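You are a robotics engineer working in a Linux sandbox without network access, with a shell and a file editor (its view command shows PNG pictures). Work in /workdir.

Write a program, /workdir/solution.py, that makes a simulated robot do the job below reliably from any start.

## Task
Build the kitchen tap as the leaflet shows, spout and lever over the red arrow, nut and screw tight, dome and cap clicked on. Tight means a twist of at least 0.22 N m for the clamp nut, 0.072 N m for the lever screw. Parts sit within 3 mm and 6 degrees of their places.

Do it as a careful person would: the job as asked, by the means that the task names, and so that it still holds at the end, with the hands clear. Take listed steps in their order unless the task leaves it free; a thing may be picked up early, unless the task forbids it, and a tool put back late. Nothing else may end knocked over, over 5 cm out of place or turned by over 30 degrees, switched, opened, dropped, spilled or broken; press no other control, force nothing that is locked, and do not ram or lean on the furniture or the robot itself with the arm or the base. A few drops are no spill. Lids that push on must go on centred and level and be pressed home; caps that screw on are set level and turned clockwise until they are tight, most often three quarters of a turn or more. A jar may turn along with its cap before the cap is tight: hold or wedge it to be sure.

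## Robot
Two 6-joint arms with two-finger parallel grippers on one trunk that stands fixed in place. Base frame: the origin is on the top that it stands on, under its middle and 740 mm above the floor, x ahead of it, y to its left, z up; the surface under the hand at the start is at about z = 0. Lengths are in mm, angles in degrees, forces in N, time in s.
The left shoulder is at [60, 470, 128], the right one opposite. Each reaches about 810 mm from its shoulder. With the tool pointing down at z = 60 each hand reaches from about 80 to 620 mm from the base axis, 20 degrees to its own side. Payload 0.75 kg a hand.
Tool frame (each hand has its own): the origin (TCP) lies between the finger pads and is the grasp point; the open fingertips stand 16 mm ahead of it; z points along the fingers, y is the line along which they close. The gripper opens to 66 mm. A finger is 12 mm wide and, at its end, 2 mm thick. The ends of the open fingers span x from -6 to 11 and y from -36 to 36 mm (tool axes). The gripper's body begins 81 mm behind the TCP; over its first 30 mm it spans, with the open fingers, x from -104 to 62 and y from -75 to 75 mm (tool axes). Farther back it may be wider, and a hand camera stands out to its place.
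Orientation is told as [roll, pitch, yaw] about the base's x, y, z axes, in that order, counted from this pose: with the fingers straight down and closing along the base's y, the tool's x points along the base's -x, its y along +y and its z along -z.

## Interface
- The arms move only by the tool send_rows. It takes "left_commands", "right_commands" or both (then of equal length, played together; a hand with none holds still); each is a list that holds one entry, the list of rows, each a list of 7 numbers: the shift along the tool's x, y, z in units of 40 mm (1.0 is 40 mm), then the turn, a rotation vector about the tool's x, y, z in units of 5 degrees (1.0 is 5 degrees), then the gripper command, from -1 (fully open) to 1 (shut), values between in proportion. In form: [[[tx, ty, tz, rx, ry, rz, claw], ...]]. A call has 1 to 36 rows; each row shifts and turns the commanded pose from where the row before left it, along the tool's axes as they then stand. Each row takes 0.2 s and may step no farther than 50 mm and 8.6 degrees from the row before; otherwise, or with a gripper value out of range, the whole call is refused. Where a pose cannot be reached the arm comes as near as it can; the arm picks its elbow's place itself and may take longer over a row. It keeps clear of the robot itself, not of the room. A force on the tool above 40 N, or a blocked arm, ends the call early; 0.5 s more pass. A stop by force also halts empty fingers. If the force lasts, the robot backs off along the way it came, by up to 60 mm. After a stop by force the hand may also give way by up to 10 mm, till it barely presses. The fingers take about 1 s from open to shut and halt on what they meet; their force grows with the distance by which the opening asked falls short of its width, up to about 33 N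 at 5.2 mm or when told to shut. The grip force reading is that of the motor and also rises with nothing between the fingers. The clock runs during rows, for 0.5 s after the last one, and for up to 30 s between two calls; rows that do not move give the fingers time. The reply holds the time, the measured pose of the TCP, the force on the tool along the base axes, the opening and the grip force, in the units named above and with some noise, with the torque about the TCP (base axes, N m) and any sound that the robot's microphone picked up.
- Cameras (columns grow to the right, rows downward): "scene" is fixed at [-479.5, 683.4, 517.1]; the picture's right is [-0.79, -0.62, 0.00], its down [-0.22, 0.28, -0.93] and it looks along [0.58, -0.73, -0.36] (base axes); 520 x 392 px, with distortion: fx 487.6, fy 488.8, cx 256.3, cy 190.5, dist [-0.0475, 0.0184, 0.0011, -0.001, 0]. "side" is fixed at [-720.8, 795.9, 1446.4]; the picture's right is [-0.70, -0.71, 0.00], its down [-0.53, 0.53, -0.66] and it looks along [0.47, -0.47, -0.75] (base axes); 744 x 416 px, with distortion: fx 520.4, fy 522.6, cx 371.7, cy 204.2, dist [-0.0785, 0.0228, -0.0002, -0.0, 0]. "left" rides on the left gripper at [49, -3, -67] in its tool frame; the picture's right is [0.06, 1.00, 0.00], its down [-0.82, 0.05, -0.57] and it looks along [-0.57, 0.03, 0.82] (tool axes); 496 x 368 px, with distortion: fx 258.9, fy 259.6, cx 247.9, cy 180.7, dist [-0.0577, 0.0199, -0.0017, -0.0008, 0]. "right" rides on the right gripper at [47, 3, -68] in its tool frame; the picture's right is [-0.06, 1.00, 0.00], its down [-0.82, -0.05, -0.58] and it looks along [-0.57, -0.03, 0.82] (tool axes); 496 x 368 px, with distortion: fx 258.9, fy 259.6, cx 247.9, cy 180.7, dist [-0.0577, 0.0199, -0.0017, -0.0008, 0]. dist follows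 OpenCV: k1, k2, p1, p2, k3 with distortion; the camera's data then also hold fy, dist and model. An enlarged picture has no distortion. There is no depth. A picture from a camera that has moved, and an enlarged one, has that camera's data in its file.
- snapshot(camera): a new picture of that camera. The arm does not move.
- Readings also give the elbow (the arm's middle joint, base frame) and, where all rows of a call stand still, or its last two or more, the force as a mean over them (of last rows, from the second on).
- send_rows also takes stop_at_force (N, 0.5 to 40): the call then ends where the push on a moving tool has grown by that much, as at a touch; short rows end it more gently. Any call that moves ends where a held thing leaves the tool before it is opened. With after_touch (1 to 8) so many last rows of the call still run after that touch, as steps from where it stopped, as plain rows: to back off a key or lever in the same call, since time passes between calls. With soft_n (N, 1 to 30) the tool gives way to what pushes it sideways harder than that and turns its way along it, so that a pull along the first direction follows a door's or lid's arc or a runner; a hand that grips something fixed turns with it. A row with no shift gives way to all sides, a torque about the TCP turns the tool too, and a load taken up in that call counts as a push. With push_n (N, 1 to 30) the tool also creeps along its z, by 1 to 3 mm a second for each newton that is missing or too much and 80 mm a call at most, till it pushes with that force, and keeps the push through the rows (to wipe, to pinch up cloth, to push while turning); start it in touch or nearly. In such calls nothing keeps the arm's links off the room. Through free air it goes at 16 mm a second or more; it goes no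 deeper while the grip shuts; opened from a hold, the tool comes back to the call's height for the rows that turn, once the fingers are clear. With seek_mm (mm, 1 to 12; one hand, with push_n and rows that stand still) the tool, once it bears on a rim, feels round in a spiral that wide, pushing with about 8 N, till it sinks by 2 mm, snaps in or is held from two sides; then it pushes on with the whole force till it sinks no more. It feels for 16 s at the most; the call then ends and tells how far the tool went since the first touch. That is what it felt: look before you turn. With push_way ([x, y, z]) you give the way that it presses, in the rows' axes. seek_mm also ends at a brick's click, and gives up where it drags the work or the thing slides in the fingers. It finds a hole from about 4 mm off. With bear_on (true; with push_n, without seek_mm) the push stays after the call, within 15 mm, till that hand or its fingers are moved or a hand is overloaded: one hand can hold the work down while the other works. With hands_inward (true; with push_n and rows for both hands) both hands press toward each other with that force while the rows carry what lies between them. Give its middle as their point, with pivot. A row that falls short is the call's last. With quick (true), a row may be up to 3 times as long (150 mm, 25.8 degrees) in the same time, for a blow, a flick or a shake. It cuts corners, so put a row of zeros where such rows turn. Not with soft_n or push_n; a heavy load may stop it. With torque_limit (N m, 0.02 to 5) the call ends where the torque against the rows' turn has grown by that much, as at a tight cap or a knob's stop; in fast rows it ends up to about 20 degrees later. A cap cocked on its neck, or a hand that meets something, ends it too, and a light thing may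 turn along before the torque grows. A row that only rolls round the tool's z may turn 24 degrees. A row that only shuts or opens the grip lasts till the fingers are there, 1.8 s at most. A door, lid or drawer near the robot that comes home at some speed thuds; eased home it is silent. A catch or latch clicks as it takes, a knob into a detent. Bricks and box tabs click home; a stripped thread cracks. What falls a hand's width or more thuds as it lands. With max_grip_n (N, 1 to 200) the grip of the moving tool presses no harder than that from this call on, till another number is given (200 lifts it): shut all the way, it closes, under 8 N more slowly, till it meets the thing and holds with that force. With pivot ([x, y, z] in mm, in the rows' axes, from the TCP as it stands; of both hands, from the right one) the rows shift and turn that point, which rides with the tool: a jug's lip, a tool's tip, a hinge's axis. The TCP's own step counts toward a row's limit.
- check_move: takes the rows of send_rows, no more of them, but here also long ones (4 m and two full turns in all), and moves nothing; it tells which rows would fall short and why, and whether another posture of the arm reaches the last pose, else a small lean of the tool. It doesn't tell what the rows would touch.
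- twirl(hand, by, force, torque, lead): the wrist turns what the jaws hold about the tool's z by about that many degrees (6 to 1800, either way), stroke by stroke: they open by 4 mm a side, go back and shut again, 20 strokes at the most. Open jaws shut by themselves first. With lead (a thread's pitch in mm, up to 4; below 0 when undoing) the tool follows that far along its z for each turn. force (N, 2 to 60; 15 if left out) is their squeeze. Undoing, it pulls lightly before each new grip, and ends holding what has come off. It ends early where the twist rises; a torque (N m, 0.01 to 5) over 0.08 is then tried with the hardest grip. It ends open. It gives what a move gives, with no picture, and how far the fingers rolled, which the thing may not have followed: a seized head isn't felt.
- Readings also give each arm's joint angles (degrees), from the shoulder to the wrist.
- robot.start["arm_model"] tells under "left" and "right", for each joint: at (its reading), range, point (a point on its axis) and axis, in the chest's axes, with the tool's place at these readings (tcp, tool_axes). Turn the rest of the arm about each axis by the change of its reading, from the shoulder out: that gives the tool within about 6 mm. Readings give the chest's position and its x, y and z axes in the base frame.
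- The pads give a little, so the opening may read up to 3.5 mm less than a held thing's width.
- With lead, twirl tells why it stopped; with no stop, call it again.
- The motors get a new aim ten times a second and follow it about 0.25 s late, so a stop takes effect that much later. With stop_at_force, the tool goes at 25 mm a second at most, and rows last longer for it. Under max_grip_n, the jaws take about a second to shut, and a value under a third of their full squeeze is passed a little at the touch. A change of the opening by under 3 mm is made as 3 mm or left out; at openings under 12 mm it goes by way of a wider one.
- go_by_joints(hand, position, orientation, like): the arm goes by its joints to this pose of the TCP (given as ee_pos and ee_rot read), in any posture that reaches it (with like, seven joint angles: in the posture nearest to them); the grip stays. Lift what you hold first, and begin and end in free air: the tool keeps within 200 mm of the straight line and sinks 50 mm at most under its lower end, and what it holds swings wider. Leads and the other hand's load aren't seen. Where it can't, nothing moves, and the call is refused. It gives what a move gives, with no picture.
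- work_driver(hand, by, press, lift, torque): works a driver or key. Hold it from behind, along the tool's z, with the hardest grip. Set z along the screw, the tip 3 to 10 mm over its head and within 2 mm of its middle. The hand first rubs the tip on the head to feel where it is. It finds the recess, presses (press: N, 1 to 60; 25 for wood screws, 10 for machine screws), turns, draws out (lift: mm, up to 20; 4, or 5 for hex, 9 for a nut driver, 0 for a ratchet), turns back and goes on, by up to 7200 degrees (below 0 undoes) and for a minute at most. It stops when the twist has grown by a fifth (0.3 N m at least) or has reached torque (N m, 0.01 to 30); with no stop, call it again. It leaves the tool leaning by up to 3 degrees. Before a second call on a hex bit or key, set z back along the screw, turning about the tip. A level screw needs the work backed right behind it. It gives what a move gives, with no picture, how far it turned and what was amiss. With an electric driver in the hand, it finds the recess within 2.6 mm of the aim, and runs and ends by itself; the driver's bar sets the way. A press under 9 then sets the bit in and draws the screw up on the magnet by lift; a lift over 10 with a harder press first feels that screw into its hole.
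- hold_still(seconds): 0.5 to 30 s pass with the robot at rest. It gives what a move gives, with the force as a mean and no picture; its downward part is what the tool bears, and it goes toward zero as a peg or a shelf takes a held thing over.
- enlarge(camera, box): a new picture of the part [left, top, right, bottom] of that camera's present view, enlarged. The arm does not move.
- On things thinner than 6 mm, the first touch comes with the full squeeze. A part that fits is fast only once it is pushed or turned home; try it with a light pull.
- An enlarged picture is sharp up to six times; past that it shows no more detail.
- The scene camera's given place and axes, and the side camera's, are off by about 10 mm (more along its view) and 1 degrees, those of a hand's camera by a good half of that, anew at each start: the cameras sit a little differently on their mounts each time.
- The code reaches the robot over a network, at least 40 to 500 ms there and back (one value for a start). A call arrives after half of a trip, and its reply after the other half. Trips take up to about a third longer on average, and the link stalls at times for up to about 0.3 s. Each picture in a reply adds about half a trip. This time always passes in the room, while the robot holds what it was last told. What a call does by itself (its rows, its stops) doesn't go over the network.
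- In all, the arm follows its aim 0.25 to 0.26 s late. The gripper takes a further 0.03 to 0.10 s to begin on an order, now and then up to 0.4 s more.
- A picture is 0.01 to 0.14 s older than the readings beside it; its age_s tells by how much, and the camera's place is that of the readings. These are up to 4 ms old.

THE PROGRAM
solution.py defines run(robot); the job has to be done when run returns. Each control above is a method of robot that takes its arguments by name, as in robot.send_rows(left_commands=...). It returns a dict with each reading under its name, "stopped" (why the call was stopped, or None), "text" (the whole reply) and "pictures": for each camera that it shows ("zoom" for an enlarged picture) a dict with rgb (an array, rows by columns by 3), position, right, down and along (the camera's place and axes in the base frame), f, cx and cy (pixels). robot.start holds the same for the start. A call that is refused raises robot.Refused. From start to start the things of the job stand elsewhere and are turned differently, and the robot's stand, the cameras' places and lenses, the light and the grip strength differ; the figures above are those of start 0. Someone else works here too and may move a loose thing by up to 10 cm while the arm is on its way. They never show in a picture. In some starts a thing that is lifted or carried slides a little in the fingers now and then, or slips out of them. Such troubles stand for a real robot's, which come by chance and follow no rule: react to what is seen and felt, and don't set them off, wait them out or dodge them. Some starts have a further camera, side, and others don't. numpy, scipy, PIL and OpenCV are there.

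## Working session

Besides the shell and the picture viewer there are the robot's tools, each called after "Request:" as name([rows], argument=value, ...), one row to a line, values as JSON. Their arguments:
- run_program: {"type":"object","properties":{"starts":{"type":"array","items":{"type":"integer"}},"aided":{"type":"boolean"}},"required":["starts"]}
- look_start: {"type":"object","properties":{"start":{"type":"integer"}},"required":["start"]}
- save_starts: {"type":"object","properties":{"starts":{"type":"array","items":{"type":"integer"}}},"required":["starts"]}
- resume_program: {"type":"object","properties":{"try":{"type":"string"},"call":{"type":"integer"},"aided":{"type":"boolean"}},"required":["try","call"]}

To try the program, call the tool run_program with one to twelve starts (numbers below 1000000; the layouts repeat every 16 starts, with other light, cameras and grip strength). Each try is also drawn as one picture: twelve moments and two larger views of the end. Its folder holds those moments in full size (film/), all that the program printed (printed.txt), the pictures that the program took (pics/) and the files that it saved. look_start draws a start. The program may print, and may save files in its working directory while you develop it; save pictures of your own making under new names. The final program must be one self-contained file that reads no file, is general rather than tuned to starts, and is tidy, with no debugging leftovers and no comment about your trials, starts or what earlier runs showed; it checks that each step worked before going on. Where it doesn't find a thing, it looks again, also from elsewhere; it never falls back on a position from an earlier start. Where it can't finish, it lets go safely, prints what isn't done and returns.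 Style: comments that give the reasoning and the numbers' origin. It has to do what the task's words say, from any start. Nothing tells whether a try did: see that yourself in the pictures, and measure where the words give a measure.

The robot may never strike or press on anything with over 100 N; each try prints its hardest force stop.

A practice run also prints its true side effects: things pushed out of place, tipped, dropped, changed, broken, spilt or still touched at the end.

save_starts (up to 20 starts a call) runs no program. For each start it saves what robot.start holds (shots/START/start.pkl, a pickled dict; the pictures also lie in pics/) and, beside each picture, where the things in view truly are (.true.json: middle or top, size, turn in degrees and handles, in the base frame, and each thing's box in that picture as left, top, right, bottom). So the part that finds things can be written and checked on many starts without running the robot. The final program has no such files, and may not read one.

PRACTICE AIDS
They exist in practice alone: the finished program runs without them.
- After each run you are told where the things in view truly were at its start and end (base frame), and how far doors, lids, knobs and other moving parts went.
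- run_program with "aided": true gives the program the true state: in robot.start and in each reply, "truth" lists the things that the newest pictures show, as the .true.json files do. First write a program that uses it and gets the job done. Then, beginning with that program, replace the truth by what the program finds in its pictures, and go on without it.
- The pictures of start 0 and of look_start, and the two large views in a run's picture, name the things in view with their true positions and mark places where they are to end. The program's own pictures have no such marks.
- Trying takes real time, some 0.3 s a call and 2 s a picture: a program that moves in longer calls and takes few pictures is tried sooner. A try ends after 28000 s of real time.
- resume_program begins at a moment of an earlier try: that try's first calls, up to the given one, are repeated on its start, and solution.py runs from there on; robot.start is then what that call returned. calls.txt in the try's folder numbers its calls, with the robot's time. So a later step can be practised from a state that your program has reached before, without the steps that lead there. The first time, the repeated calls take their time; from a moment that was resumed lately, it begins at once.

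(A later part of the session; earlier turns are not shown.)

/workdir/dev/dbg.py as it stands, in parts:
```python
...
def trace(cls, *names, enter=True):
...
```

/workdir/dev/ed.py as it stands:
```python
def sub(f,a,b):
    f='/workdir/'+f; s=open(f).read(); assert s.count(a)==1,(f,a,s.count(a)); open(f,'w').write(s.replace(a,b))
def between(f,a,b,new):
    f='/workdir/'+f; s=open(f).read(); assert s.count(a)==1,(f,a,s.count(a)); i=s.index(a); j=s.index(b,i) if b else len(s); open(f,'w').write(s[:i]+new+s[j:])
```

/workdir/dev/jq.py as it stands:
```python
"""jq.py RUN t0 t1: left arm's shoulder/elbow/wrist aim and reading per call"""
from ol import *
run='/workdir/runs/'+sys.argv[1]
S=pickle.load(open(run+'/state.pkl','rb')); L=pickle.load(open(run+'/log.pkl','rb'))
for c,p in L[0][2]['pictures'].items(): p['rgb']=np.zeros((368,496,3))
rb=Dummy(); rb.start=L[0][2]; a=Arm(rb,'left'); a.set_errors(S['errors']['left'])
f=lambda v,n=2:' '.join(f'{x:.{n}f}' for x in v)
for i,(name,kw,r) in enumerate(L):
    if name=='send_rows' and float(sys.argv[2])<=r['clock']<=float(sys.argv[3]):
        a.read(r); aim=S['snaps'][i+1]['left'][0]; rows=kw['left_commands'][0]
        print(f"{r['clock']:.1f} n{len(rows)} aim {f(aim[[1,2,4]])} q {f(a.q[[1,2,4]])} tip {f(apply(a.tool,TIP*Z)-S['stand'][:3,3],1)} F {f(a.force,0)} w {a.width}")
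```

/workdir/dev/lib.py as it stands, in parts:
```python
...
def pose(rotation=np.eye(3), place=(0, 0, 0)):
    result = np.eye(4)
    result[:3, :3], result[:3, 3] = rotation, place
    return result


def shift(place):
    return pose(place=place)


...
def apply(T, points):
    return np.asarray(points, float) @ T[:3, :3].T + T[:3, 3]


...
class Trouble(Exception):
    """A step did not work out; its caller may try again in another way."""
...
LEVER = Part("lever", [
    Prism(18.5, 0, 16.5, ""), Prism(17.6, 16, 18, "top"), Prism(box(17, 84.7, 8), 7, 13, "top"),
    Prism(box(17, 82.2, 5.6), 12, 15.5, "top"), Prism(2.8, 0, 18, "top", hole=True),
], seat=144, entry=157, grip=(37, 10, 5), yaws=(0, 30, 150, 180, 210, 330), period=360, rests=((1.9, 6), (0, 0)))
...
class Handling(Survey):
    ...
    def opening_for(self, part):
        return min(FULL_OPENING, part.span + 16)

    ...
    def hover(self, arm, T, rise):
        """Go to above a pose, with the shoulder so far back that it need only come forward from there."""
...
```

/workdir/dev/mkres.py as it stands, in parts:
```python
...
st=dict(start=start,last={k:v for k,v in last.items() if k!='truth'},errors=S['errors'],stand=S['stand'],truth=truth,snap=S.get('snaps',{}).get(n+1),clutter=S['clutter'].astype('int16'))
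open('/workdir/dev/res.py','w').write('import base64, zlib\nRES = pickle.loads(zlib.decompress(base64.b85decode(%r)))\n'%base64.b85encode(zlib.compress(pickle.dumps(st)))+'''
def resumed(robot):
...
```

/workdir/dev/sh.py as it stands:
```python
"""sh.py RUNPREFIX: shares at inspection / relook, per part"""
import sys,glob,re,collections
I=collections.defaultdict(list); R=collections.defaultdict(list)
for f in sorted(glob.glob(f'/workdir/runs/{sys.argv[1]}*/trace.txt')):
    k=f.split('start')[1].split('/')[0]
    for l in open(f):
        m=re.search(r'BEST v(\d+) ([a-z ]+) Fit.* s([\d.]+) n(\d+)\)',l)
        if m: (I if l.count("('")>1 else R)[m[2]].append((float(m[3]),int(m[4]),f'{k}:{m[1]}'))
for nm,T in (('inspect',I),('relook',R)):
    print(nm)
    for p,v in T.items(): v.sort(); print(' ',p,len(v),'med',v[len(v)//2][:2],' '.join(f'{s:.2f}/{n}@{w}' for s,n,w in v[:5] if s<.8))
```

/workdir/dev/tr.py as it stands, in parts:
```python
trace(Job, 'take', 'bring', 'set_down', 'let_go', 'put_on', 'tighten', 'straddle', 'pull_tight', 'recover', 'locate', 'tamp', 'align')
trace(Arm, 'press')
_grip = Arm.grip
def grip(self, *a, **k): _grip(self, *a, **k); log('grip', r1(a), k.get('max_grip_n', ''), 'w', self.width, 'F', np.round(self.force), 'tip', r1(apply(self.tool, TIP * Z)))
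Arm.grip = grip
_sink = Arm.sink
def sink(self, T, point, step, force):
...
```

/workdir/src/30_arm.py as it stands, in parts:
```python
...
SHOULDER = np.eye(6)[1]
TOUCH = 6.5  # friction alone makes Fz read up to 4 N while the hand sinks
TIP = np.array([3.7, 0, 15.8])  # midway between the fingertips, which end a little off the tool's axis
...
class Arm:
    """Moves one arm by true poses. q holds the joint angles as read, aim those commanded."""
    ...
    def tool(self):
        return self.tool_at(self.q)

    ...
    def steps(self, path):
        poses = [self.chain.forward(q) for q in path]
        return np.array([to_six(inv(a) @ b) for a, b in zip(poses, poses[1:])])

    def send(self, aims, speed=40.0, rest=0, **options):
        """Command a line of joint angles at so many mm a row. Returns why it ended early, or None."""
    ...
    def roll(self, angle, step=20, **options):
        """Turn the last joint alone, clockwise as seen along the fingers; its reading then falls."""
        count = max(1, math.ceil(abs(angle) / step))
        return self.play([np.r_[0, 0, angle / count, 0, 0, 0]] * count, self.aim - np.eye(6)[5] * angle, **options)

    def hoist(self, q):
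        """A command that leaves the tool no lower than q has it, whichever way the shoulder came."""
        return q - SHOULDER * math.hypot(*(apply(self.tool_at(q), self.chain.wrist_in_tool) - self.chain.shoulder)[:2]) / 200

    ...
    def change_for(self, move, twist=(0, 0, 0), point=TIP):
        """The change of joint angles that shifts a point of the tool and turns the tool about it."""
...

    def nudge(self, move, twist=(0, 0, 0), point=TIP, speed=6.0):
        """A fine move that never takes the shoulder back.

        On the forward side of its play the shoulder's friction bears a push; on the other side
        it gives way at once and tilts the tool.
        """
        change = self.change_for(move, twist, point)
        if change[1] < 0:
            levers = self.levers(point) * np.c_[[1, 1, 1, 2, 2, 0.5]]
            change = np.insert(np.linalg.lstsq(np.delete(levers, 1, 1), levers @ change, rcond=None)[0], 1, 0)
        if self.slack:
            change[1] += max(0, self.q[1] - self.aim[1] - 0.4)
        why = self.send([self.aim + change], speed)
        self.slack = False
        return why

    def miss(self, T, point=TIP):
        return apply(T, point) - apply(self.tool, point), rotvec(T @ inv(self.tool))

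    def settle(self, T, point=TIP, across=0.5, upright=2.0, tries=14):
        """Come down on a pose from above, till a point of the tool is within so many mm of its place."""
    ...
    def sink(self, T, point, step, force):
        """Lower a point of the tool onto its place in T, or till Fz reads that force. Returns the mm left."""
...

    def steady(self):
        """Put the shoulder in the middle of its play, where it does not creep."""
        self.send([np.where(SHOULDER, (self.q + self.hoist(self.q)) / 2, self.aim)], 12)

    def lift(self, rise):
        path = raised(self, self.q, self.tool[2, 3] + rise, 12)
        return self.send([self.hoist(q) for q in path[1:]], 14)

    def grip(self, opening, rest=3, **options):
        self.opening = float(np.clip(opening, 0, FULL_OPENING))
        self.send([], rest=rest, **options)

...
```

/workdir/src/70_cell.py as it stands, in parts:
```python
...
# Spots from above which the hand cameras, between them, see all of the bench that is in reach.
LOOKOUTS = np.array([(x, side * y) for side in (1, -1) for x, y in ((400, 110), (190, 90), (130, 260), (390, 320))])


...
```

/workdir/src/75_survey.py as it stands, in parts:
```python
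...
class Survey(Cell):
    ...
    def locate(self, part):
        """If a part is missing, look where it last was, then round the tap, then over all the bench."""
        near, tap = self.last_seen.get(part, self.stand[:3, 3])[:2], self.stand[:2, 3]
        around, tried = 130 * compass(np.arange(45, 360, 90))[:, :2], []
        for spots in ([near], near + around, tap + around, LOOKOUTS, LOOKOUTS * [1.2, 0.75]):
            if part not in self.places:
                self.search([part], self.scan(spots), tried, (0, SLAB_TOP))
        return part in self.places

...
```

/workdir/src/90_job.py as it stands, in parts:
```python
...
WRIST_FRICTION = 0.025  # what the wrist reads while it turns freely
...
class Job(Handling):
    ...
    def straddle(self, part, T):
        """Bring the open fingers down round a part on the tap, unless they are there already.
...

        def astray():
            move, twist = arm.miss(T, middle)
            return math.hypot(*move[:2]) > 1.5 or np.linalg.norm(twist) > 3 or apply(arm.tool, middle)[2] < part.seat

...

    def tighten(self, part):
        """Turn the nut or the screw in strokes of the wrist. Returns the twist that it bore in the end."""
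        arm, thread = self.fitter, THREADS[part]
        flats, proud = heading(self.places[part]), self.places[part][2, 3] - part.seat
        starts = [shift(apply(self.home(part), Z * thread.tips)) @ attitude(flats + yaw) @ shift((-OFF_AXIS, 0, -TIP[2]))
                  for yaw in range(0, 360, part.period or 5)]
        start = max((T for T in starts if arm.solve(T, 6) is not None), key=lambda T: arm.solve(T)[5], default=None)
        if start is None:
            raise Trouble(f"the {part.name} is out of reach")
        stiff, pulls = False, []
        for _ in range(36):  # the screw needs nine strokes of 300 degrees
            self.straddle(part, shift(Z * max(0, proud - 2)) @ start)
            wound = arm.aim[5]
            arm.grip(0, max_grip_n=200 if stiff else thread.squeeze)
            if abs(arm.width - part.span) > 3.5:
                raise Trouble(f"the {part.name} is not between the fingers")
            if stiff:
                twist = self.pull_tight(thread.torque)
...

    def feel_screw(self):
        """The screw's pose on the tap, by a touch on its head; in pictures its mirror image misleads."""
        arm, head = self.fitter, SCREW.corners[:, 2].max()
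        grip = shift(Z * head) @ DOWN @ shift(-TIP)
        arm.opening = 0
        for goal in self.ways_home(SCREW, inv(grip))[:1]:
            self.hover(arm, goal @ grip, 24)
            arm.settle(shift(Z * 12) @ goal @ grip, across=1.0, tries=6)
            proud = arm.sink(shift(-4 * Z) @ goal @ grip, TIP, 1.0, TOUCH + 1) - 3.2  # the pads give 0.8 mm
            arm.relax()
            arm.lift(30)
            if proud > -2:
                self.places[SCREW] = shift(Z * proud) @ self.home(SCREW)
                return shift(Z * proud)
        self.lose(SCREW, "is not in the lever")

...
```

```bash
cd /workdir && cat > /tmp/e5.py <<'EOF'
import sys,re; sys.path.insert(0,'/workdir/dev')
from ed import *
sub('src/70_cell.py',"LOOKOUTS = np.array([(x, side * y) for side in (1, -1) for x, y in ((400, 110), (190, 90), (130, 260), (390, 320))])",
"LOOKOUTS = np.array([(x, side * y) for side in (1, -1)\n                     for x, y in ((400, 110), (190, 90), (130, 260), (390, 320), (540, 230))])")
sub('src/75_survey.py',"LOOKOUTS * [1.2, 0.75]","LOOKOUTS * [1, 1.3] + [-60, 0]")
f='src/30_arm.py'
between(f,'    def nudge(','        if self.slack:','''    def but_shoulder(self, change, point):
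        """The change of the other joints that comes nearest to doing the same."""
        levers = self.levers(point) * np.c_[[1, 1, 1, 2, 2, 0.5]]
        return np.insert(np.linalg.lstsq(np.delete(levers, 1, 1), levers @ change, rcond=None)[0], 1, 0)

    def nudge(self, move, twist=(0, 0, 0), point=TIP, speed=6.0):
        """A fine move that never takes the shoulder back.

        On the forward side of its play the shoulder's friction bears a push; on the other side
        it gives way at once and tilts the tool.
        """
        change = self.change_for(move, twist, point)
        if change[1] < 0:
            change = self.but_shoulder(change, point)
''')
between(f,'    def steady(','    def lift(','''    def poise(self, T, point):
        """Bring a point of the tool to rest at its place in T, from a few mm off.

        In the middle of its play the shoulder does not creep. The elbow still sticks and slips,
        so the place has to hold for two calls running.
        """
        self.send([np.where(SHOULDER, (self.q + self.hoist(self.q)) / 2, self.aim)], 12)
        was_there = False
        for _ in range(18):
            move = self.miss(T, point)[0]
            if move[2] < 0 and self.force[2] > TOUCH:
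                move[2] = 0
            there = math.hypot(*move[:2]) < 1.2 and abs(move[2]) < 0.8
            if there and was_there:
                break
            step, was_there = (move / 2).clip(-1, 1) * (not there), there
            self.send([self.aim + self.but_shoulder(self.change_for(step, point=point), point)], 6)

''')
f='src/90_job.py'
between(f,'        def astray():','    def tighten','''        def near(across, upright):
            move, twist = arm.miss(T, middle)
            return math.hypot(*move[:2]) < across and abs(move[2]) < upright and np.linalg.norm(twist) < 3

        arm.opening = self.opening_for(part)
        for attempt in range(4):
            if attempt or not near(4, 8):
                if apply(arm.tool, middle)[2] < T[2, 3]:
                    arm.lift(12)
                self.hover(arm, T, max(16, LEVER.entry + 24 - T[2, 3]))
                arm.settle(shift(Z * 16) @ T, middle, across=1.0, tries=6)
                arm.sink(shift(Z * 6) @ T, middle, 3, TOUCH)
            arm.poise(T, middle)
            if near(1.8, 2.5):
                return
        raise Trouble(f"the fingers do not get round the {part.name}")

''')
between(f,'        stiff, pulls = False, []','    def feel_screw','''        stiff, pulls, missed = False, [], 0
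        for _ in range(40):  # the screw needs eight strokes of 300 degrees, and then a few pulls
            self.straddle(part, shift(Z * max(0, proud - 1.5)) @ start)
            wound = arm.aim[5]
            arm.grip(0, max_grip_n=200 if stiff else thread.squeeze)
            too_high = apply(arm.tool, TIP * Z)[2] > part.seat + max(0, proud) + thread.tips + 1.5
            missed = missed + 1 if too_high or abs(arm.width - part.span) > 3.5 else 0
            if missed > 4:
                raise Trouble(f"the {part.name} is not between the fingers")
            if stiff and not missed:
                twist = self.pull_tight(thread.torque)
                stiff = twist > 0.75 * thread.torque
                pulls += [twist] * bool(stiff)
            elif not missed:
                stopped = arm.roll(wound + 140, 15, torque_limit=0.8 * thread.torque)
                proud -= thread.pitch * (wound - arm.q[5]) / 360
                stiff = stopped or arm.twist > thread.torque or proud < -1.5
                pulls = pulls if wound - arm.q[5] < 120 else []  # if it ran on that far, it had only seemed tight
            lost = arm.width < part.span - 3.5
            arm.grip(self.opening_for(part), max_grip_n=200)
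            if lost:  # fingers that snap off the head can turn it back a little
                pulls = pulls[:2]
                arm.lift(15)
            # The less the twist is over what is asked, the more pulls it takes to be sure of it.
            elif len(pulls) > 1 and max(pulls[1:]) > (1.65 - 0.1 * len(pulls)) * thread.torque:
                arm.lift(45)
                return max(pulls[1:])
            arm.roll(arm.aim[5] - wound)
        raise Trouble(f"the {part.name} turns but does not get tight")

    def pull_tight(self, torque):
        """Turn on in small steps. Returns the twist reached, or 0 if the thread still runs freely.

        On the screw the fingers slip, and bite best as the head's corners pass, so this goes on for 60 degrees.
        """
        arm, felt, best = self.fitter, [], 0
        began = arm.tool[:3, 3]
        while len(felt) < 40 and best <= 1.45 * torque and np.linalg.norm(arm.tool[:3, 3] - began) < 3:
            arm.roll(1.5)
            felt.append(arm.twist - WRIST_FRICTION)
            best = max(best, np.mean(felt[-5:]) - 0.04 / math.sqrt(len(felt[-5:])))  # less twice the noise
            if len(felt) > 15 and best < 0.4 * torque:
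                return 0
        return best

''')
sub('dev/tr.py',"trace(Arm, 'press')","""trace(Arm, 'press')
_poise = Arm.poise
def poise(self, T, point):
    n = D.calls; _poise(self, T, point); m = self.miss(T, point); log('poise', r1(apply(T, point)[2]), 'n', D.calls - n, 'miss', r1(m[0]), r1(m[1]), 'F', np.round(self.force))
Arm.poise = poise""")
EOF
python3 /tmp/e5.py; cat dev/mkres.py; grep -n 'tighten(screw' runs/024_start5[13]/trace.txt | head -3
```

```text
"""mkres.py RUN CALL -> dev/res.py: state to resume from"""
import sys,pickle,base64,zlib
run='/workdir/runs/'+sys.argv[1]; n=int(sys.argv[2])
L=pickle.load(open(run+'/log.pkl','rb')); S=pickle.load(open(run+'/state.pkl','rb'))
start={k:v for k,v in L[0][2].items() if k!='truth'}; truth={}
for _,_,r in L[:n+1]:
    for t in r.get('truth',[]): truth[t['name']]=t
last=[r for _,_,r in L[:n+1] if 'left_ee_pos' in r][-1]
st=dict(start=start,last={k:v for k,v in last.items() if k!='truth'},errors=S['errors'],stand=S['stand'],truth=truth,snap=S.get('snaps',{}).get(n+1),clutter=S['clutter'].astype('int16'))
open('/workdir/dev/res.py','w').write('import base64, zlib\nRES = pickle.loads(zlib.decompress(base64.b85decode(%r)))\n'%base64.b85encode(zlib.compress(pickle.dumps(st)))+'''
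def resumed(robot):
    robot.start = RES['start']; D.L[0] = ('start', {}, copy.deepcopy(RES['start']))
    for n, p in robot.start['pictures'].items(): p['rgb'] = np.zeros((392, 520, 3) if n == 'scene' else (368, 496, 3), np.uint8)
    c = Job(robot); D.truth = RES['truth'] | D.truth; c.calibration = Calibration(c.arms, RES['stand']); c.clutter = RES['clutter'].astype(float)
    for a in c.arms: a.set_errors(RES['errors'][a.side]); a.read(RES['last']); a.aim = a.q.copy(); a.opening = a.width
    s = RES['snap']; by = {p.name: p for p in PARTS}
    if s:
        for a in c.arms: a.aim, a.opening, p, a.held = s[a.side]; a.part = by.get(p)
        c.places = {by[n]: T for n, T in s['places'].items()}; c.done = [by[n] for n in s['done']]
    else:
        aided_survey(c)
        for a in c.arms: a.resync()
    return c
''')
print(L[n][0],L[n][2].get('clock'),bool(st['snap']))
runs/024_start51/trace.txt:810:1041.1  tighten(screw) #779
runs/024_start51/trace.txt:1283:1505.2  tighten(screw) #1220
runs/024_start53/trace.txt:754:1238.8  tighten(screw) #733
```

```bash
cd /workdir; python3 build.py dbg.py aid.py tr.py x5.py && export OMP_NUM_THREADS=1 && python3 dev/smoke.py 5
cat > dev/o.sh <<'EOF'
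#!/bin/bash
# o.sh RUNPREFIX: overview of troubles
for d in runs/$1*; do echo "## $d"; grep -E '!!|passed its|FINAL|crack|thud|Error|tamp\(|align\(|bearing -> -?([3-9]|[1-9][0-9])' $d/trace.txt | awk '{if ($2=="!!") {if ($1==t) next; t=$1} print}' | sed 's/  */ /g; s/\[ /[/g; s/ \]/]/g; s/\.0\([],)]\)/\1/g; s/FINAL.*{/FINAL {/; s/(the readings.*//; s/the commanded pose.*//' | cut -c1-${W:-130}; done
EOF
```

```text
Traceback (most recent call last):
  File "/workdir/dev/smoke.py", line 40, in <module>
    TP={p:true_pose(truth[n]) for n,(p,_) in NAMES.items()}
                    ~~~~~^^^
KeyError: 'lever screw'
```

```bash
cd /workdir && export OMP_NUM_THREADS=1 && python3 dev/smoke.py 0
```

```text
1343.3  cpu 74
The tap is built.
```

Request:
run_program(starts=[69,85,70,76,52,55,57,58,61,62], aided=true)

```text
start 69: the program ran to its end; ended at 3077 s after 2752 calls; force stops 0; side effects: none; picture: runs/025_start69/film.png
truly, at the start (base frame, mm): base ring middle [145.0, 248.0, 5.0], turned -130.0 degrees; tap spout middle [409.0, 275.0, 43.0], turned -77.0 degrees; slip ring middle [265.0, 270.0, 15.0], turned -90.0 degrees; tap cartridge middle [255.0, -250.0, 33.0], turned -59.0 degrees; tap lever middle [383.0, -240.0, 7.0], turned 83.0 degrees; clamp nut middle [446.0, -4.0, 7.0], turned 159.0 degrees; dome cover middle [195.0, -57.0, 12.0], turned 98.0 degrees; lever screw middle [237.0, -166.0, 3.0], turned 173.0 degrees; lever cap middle [204.0, -339.0, 5.0], turned -2.0 degrees; cross screwdriver middle [459.0, -234.0, 106.0], turned 92.0 degrees; leaflet middle [638.0, 114.0, 133.0], turned -97.0 degrees
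truly, at the end (base frame, mm): base ring middle [330.0, 10.0, 55.0], turned -29.0 degrees; tap spout middle [329.0, 94.0, 101.0], turned -89.0 degrees; slip ring middle [330.0, 11.0, 109.0], turned 106.0 degrees; tap cartridge middle [330.0, 9.0, 124.0], turned -94.0 degrees; tap lever middle [331.0, 44.0, 153.0], turned -90.0 degrees; clamp nut middle [330.0, 10.0, 122.0], turned -104.0 degrees; dome cover middle [330.0, 10.0, 124.0], turned 60.0 degrees; lever cap middle [331.0, 10.0, 167.0], turned -42.0 degrees; cross screwdriver middle [459.0, -234.0, 106.0], turned 92.0 degrees
The tap is built.

start 85: the program ran to its end; ended at 1688 s after 1492 calls; force stops 0; side effects: none; picture: runs/025_start85/film.png
truly, at the start (base frame, mm): base ring middle [145.0, 248.0, 5.0], turned -130.0 degrees; tap spout middle [409.0, 275.0, 43.0], turned -77.0 degrees; slip ring middle [265.0, 270.0, 15.0], turned -90.0 degrees; tap cartridge middle [255.0, -251.0, 33.0], turned -59.0 degrees; tap lever middle [383.0, -240.0, 7.0], turned 83.0 degrees; clamp nut middle [446.0, -4.0, 7.0], turned 159.0 degrees; dome cover middle [195.0, -57.0, 12.0], turned 98.0 degrees; lever cap middle [204.0, -339.0, 5.0], turned -2.0 degrees; cross screwdriver middle [459.0, -235.0, 106.0], turned 92.0 degrees; leaflet middle [638.0, 114.0, 133.0], turned -97.0 degrees
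truly, at the end (base frame, mm): base ring middle [330.0, 9.0, 55.0], turned -24.0 degrees; tap spout middle [332.0, 94.0, 101.0], turned -91.0 degrees; slip ring middle [330.0, 11.0, 109.0], turned 106.0 degrees; tap cartridge middle [330.0, 9.0, 124.0], turned -91.0 degrees; tap lever middle [331.0, 44.0, 153.0], turned -91.0 degrees; clamp nut middle [330.0, 10.0, 122.0], turned -102.0 degrees; dome cover middle [330.0, 10.0, 124.0], turned 59.0 degrees; lever cap middle [330.0, 11.0, 167.0], turned -81.0 degrees; cross screwdriver middle [459.0, -235.0, 106.0], turned 92.0 degrees
The tap is built.

start 70: the program ran to its end; ended at 1627 s after 1156 calls; force stops 0; side effects: none; picture: runs/025_start70/film.png
truly, at the start (base frame, mm): base ring middle [119.0, 128.0, 5.0], turned -37.0 degrees; tap spout middle [425.0, 263.0, 28.0], turned -81.0 degrees; slip ring middle [270.0, 320.0, 15.0], turned -88.0 degrees; tap cartridge middle [250.0, -169.0, 33.0], turned 174.0 degrees; tap lever middle [90.0, -310.0, 7.0], turned -64.0 degrees; clamp nut middle [416.0, -362.0, 7.0], turned 153.0 degrees; dome cover middle [568.0, -224.0, 12.0], turned -119.0 degrees; lever screw middle [276.0, 205.0, 3.0], turned 160.0 degrees; lever cap middle [330.0, 178.0, 5.0], turned -17.0 degrees; cross screwdriver middle [459.0, -184.0, 106.0], turned 92.0 degrees; leaflet middle [616.0, 127.0, 133.0], turned -96.0 degrees
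truly, at the end (base frame, mm): base ring middle [330.0, 60.0, 55.0], turned -38.0 degrees; tap spout middle [331.0, 144.0, 101.0], turned -91.0 degrees; slip ring middle [330.0, 61.0, 110.0], turned 149.0 degrees; tap cartridge middle [330.0, 59.0, 124.0], turned -90.0 degrees; tap lever middle [330.0, 94.0, 153.0], turned -90.0 degrees; clamp nut middle [330.0, 60.0, 122.0], turned 169.0 degrees; dome cover middle [330.0, 60.0, 124.0], turned -53.0 degrees; lever screw middle [330.0, 60.0, 157.0], turned -161.0 degrees; lever cap middle [330.0, 61.0, 167.0], turned 178.0 degrees; cross screwdriver middle [459.0, -184.0, 106.0], turned 92.0 degrees
The tap is built.

start 76: the program ran to its end; ended at 3730 s after 3583 calls; force stops 1, the hardest at 40 N; side effects: none; picture: runs/025_start76/film.png
truly, at the start (base frame, mm): base ring middle [155.0, 192.0, 5.0], turned 0.0 degrees; tap spout middle [340.0, 263.0, 43.0], turned -90.0 degrees; slip ring middle [215.0, 270.0, 15.0], turned -90.0 degrees; tap cartridge middle [426.0, 117.0, 33.0], turned 22.0 degrees; tap lever middle [397.0, -16.0, 7.0], turned 29.0 degrees; clamp nut middle [366.0, -356.0, 7.0], turned -152.0 degrees; dome cover middle [217.0, -118.0, 12.0], turned 3.0 degrees; lever screw middle [195.0, -7.0, 3.0], turned 70.0 degrees; lever cap middle [345.0, -255.0, 5.0], turned -147.0 degrees; cross screwdriver middle [409.0, -234.0, 106.0], turned 92.0 degrees; leaflet middle [596.0, 130.0, 133.0], turned -83.0 degrees
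truly, at the end (base frame, mm): base ring middle [280.0, 10.0, 55.0], turned 96.0 degrees; tap spout middle [278.0, 94.0, 101.0], turned -88.0 degrees; slip ring middle [280.0, 11.0, 109.0], turned 135.0 degrees; tap cartridge middle [280.0, 9.0, 124.0], turned -92.0 degrees; tap lever middle [281.0, 44.0, 153.0], turned -92.0 degrees; clamp nut middle [280.0, 10.0, 122.0], turned -12.0 degrees; dome cover middle [280.0, 10.0, 124.0], turned 34.0 degrees; lever screw middle [280.0, 10.0, 157.0], turned 132.0 degrees; lever cap middle [276.0, 16.0, 170.0], turned 32.0 degrees; cross screwdriver middle [409.0, -234.0, 106.0], turned 92.0 degrees
Not done: the cap is nowhere to be seen; the cap is not fitted

start 52: the program ran to its end; ended at 1430 s after 1205 calls; force stops 0; side effects: none; picture: runs/025_start52/film.png
truly, at the start (base frame, mm): base ring middle [98.0, 230.0, 5.0], turned 92.0 degrees; tap spout middle [349.0, 307.0, 28.0], turned -32.0 degrees; slip ring middle [215.0, 270.0, 15.0], turned -90.0 degrees; tap cartridge middle [193.0, 91.0, 33.0], turned -93.0 degrees; tap lever middle [295.0, -158.0, 9.0], turned 119.0 degrees; clamp nut middle [149.0, -127.0, 7.0], turned -101.0 degrees; dome cover middle [57.0, -249.0, 12.0], turned 126.0 degrees; lever screw middle [235.0, -282.0, 3.0], turned 106.0 degrees; lever cap middle [369.0, -105.0, 5.0], turned 169.0 degrees; cross screwdriver middle [409.0, -234.0, 106.0], turned 92.0 degrees; leaflet middle [611.0, 69.0, 133.0], turned -86.0 degrees
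truly, at the end (base frame, mm): base ring middle [280.0, 10.0, 55.0], turned -28.0 degrees; tap spout middle [279.0, 94.0, 101.0], turned -89.0 degrees; slip ring middle [280.0, 11.0, 109.0], turned -59.0 degrees; tap cartridge middle [280.0, 9.0, 124.0], turned -94.0 degrees; tap lever middle [280.0, 44.0, 153.0], turned -89.0 degrees; clamp nut middle [280.0, 10.0, 122.0], turned -37.0 degrees; dome cover middle [280.0, 10.0, 124.0], turned -73.0 degrees; lever screw middle [280.0, 10.0, 157.0], turned -86.0 degrees; lever cap middle [280.0, 10.0, 167.0], turned -116.0 degrees; cross screwdriver middle [409.0, -234.0, 106.0], turned 92.0 degrees
The tap is built.

start 55: the program ran to its end; ended at 1462 s after 1144 calls; force stops 0; side effects: none; picture: runs/025_start55/film.png
truly, at the start (base frame, mm): base ring middle [422.0, 100.0, 5.0], turned 107.0 degrees; tap spout middle [340.0, 263.0, 43.0], turned -90.0 degrees; slip ring middle [215.0, 270.0, 15.0], turned -90.0 degrees; tap cartridge middle [117.0, -25.0, 33.0], turned -177.0 degrees; tap lever middle [497.0, -147.0, 7.0], turned 73.0 degrees; clamp nut middle [276.0, -248.0, 7.0], turned 71.0 degrees; dome cover middle [146.0, -238.0, 12.0], turned -166.0 degrees; lever cap middle [399.0, -21.0, 5.0], turned 118.0 degrees; cross screwdriver middle [409.0, -234.0, 106.0], turned 92.0 degrees; leaflet middle [588.0, 155.0, 133.0], turned -86.0 degrees
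truly, at the end (base frame, mm): base ring middle [280.0, 10.0, 55.0], turned -145.0 degrees; tap spout middle [281.0, 94.0, 101.0], turned -90.0 degrees; slip ring middle [280.0, 11.0, 109.0], turned -51.0 degrees; tap cartridge middle [280.0, 9.0, 124.0], turned -91.0 degrees; tap lever middle [281.0, 44.0, 153.0], turned -92.0 degrees; clamp nut middle [280.0, 10.0, 122.0], turned 79.0 degrees; dome cover middle [280.0, 10.0, 124.0], turned -11.0 degrees; lever cap middle [280.0, 10.0, 167.0], turned -47.0 degrees; cross screwdriver middle [409.0, -234.0, 106.0], turned 92.0 degrees
The tap is built.

start 57: the program ran to its end; ended at 1510 s after 1205 calls; force stops 0; side effects: none; picture: runs/025_start57/film.png
truly, at the start (base frame, mm): base ring middle [292.0, 344.0, 5.0], turned -173.0 degrees; tap spout middle [343.0, 174.0, 28.0], turned 99.0 degrees; slip ring middle [210.0, 318.0, 15.0], turned -96.0 degrees; tap cartridge middle [132.0, 116.0, 33.0], turned 13.0 degrees; tap lever middle [260.0, -263.0, 7.0], turned 161.0 degrees; clamp nut middle [175.0, -65.0, 7.0], turned -102.0 degrees; dome cover middle [155.0, -220.0, 12.0], turned 180.0 degrees; lever screw middle [113.0, 9.0, 3.0], turned -95.0 degrees; lever cap middle [493.0, -64.0, 5.0], turned -9.0 degrees; cross screwdriver middle [409.0, -185.0, 106.0], turned 92.0 degrees; leaflet middle [550.0, 299.0, 133.0], turned -81.0 degrees
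truly, at the end (base frame, mm): base ring middle [280.0, 60.0, 55.0], turned -127.0 degrees; tap spout middle [281.0, 144.0, 101.0], turned -91.0 degrees; slip ring middle [280.0, 61.0, 109.0], turned -70.0 degrees; tap cartridge middle [280.0, 58.0, 124.0], turned -90.0 degrees; tap lever middle [279.0, 94.0, 153.0], turned -89.0 degrees; clamp nut middle [280.0, 60.0, 122.0], turned -14.0 degrees; dome cover middle [280.0, 60.0, 124.0], turned -149.0 degrees; lever cap middle [280.0, 60.0, 167.0], turned 20.0 degrees; cross screwdriver middle [409.0, -185.0, 106.0], turned 92.0 degrees; leaflet middle [550.0, 299.0, 133.0], turned -81.0 degrees
The tap is built.

start 58: the program ran to its end; ended at 1667 s after 1267 calls; force stops 0; side effects: none; picture: runs/025_start58/film.png
truly, at the start (base frame, mm): base ring middle [82.0, 176.0, 5.0], turned -64.0 degrees; tap spout middle [417.0, 39.0, 28.0], turned 97.0 degrees; slip ring middle [215.0, 270.0, 15.0], turned -90.0 degrees; tap cartridge middle [303.0, -216.0, 33.0], turned 23.0 degrees; tap lever middle [49.0, -270.0, 7.0], turned -100.0 degrees; clamp nut middle [72.0, -114.0, 7.0], turned 96.0 degrees; dome cover middle [503.0, -299.0, 12.0], turned -162.0 degrees; lever screw middle [306.0, -267.0, 3.0], turned -46.0 degrees; lever cap middle [357.0, -112.0, 5.0], turned -165.0 degrees; cross screwdriver middle [409.0, -234.0, 106.0], turned 92.0 degrees; leaflet middle [606.0, 30.0, 133.0], turned -93.0 degrees
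truly, at the end (base frame, mm): base ring middle [279.0, 10.0, 55.0], turned 174.0 degrees; tap spout middle [278.0, 94.0, 101.0], turned -89.0 degrees; slip ring middle [280.0, 11.0, 109.0], turned 104.0 degrees; tap cartridge middle [280.0, 9.0, 124.0], turned -92.0 degrees; tap lever middle [280.0, 44.0, 153.0], turned -92.0 degrees; clamp nut middle [280.0, 10.0, 122.0], turned -135.0 degrees; dome cover middle [280.0, 10.0, 124.0], turned -87.0 degrees; lever cap middle [280.0, 11.0, 167.0], turned -74.0 degrees; cross screwdriver middle [409.0, -234.0, 106.0], turned 92.0 degrees
The tap is built.

start 61: the program ran to its end; ended at 2103 s after 1943 calls; force stops 0; side effects: none; picture: runs/025_start61/film.png
truly, at the start (base frame, mm): base ring middle [297.0, 251.0, 5.0], turned 124.0 degrees; tap spout middle [400.0, 134.0, 28.0], turned 97.0 degrees; slip ring middle [215.0, 270.0, 15.0], turned -90.0 degrees; tap cartridge middle [483.0, -234.0, 33.0], turned 167.0 degrees; tap lever middle [298.0, -121.0, 9.0], turned 133.0 degrees; clamp nut middle [513.0, -104.0, 7.0], turned -47.0 degrees; dome cover middle [168.0, -186.0, 12.0], turned 150.0 degrees; lever cap middle [224.0, -369.0, 5.0], turned -132.0 degrees; cross screwdriver middle [409.0, -234.0, 106.0], turned 92.0 degrees; leaflet middle [580.0, 179.0, 133.0], turned -97.0 degrees
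truly, at the end (base frame, mm): base ring middle [280.0, 11.0, 55.0], turned 9.0 degrees; tap spout middle [380.0, 297.0, 20.0], turned -180.0 degrees; slip ring middle [215.0, 270.0, 15.0], turned -90.0 degrees; tap cartridge middle [483.0, -234.0, 33.0], turned 167.0 degrees; tap lever middle [298.0, -121.0, 9.0], turned 133.0 degrees; clamp nut middle [513.0, -104.0, 7.0], turned -47.0 degrees; dome cover middle [168.0, -186.0, 12.0], turned 150.0 degrees; lever cap middle [224.0, -369.0, 5.0], turned -132.0 degrees; cross screwdriver middle [409.0, -234.0, 106.0], turned 92.0 degrees
Not done: the spout is nowhere to be seen; the spout is not fitted; the slip ring is not fitted; the cartridge is not fitted; the clamp nut is not fitted; the dome is not fitted; the lever is not fitted; the screw is not fitted; the cap is not fitted

start 62: the program ran to its end; ended at 1839 s after 1620 calls; force stops 0; side effects: none; picture: runs/025_start62/film.png
truly, at the start (base frame, mm): base ring middle [154.0, 236.0, 5.0], turned -32.0 degrees; tap spout middle [400.0, 182.0, 28.0], turned 83.0 degrees; slip ring middle [215.0, 270.0, 15.0], turned -90.0 degrees; tap cartridge middle [166.0, -90.0, 33.0], turned 78.0 degrees; tap lever middle [317.0, -387.0, 7.0], turned 74.0 degrees; clamp nut middle [360.0, 25.0, 7.0], turned -128.0 degrees; dome cover middle [246.0, -144.0, 12.0], turned -114.0 degrees; lever screw middle [469.0, -14.0, 3.0], turned 173.0 degrees; lever cap middle [402.0, -53.0, 5.0], turned -5.0 degrees; cross screwdriver middle [409.0, -235.0, 106.0], turned 92.0 degrees; leaflet middle [604.0, 62.0, 133.0], turned -93.0 degrees
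truly, at the end (base frame, mm): base ring middle [280.0, 10.0, 55.0], turned -151.0 degrees; tap spout middle [280.0, 94.0, 101.0], turned -90.0 degrees; slip ring middle [280.0, 11.0, 109.0], turned -45.0 degrees; tap cartridge middle [280.0, 8.0, 124.0], turned -93.0 degrees; tap lever middle [317.0, -387.0, 7.0], turned 74.0 degrees; clamp nut middle [284.0, 10.0, 135.0], turned 111.0 degrees; dome cover middle [246.0, -144.0, 12.0], turned -114.0 degrees; lever screw middle [469.0, -14.0, 3.0], turned 173.0 degrees; lever cap middle [402.0, -53.0, 5.0], turned -5.0 degrees; cross screwdriver middle [409.0, -235.0, 106.0], turned 92.0 degrees
Not done: the clamp nut is nowhere to be seen; the clamp nut is not fitted; the dome is not fitted; the lever is not fitted; the screw is not fitted; the cap is not fitted
```

```bash
cd /workdir && wc -l src/*.py && cat dev/o.sh dev/s.sh dev/t.sh
```

```text
    13 src/00_head.py
    89 src/10_geometry.py
    60 src/20_chain.py
   259 src/30_arm.py
   220 src/40_vision.py
    65 src/45_shapes.py
   179 src/46_parts.py
   118 src/50_calib.py
   100 src/60_room.py
   145 src/70_cell.py
   140 src/72_bench.py
   236 src/75_survey.py
   194 src/80_handling.py
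   358 src/90_job.py
  2176 total
#!/bin/bash
# o.sh RUNPREFIX: overview of troubles
for d in runs/$1*; do echo "## $d"; grep -E '!!|passed its|FINAL|crack|thud|Error|tamp\(|align\(|bearing -> -?([3-9]|[1-9][0-9])' $d/trace.txt | awk '{if ($2=="!!") {if ($1==t) next; t=$1} print}' | sed 's/  */ /g; s/\[ /[/g; s/ \]/]/g; s/\.0\([],)]\)/\1/g; s/FINAL.*{/FINAL {/; s/(the readings.*//; s/the commanded pose.*//' | cut -c1-${W:-130}; done
#!/bin/bash
# s.sh RUN from-regex to-regex [full]: section of the trace
awk -v a="$2" -v b="$3" 'p==0 && $0~a {p=1} p==1 {print} p==1 && $0~b && !($0~a) {exit}' runs/$1/trace.txt | { if [ -z "$4" ]; then grep -v '^ *[0-9.]* *\. \['; else cat; fi; } | sed 's/  */ /g; s/\[ /[/g; s/ \]/]/g; s/\.0\([],)]\)/\1/g; s/\. / /g; s/\.\]/]/g; s/(the readings are from after the stop)//; s/the commanded pose is now the measured one//' | cut -c1-${W:-140}
#!/bin/bash
# t.sh RUN t0 t1 [brief]
awk -v a=$2 -v b=$3 '$1+0>=a && $1+0<=b' runs/$1/trace.txt | { if [ -n "$4" ]; then grep -v '^ *[0-9.]* *\. \['; else cat; fi; } | sed 's/  */ /g; s/\[ /[/g; s/ \]/]/g' | cut -c1-${W:-200}
```

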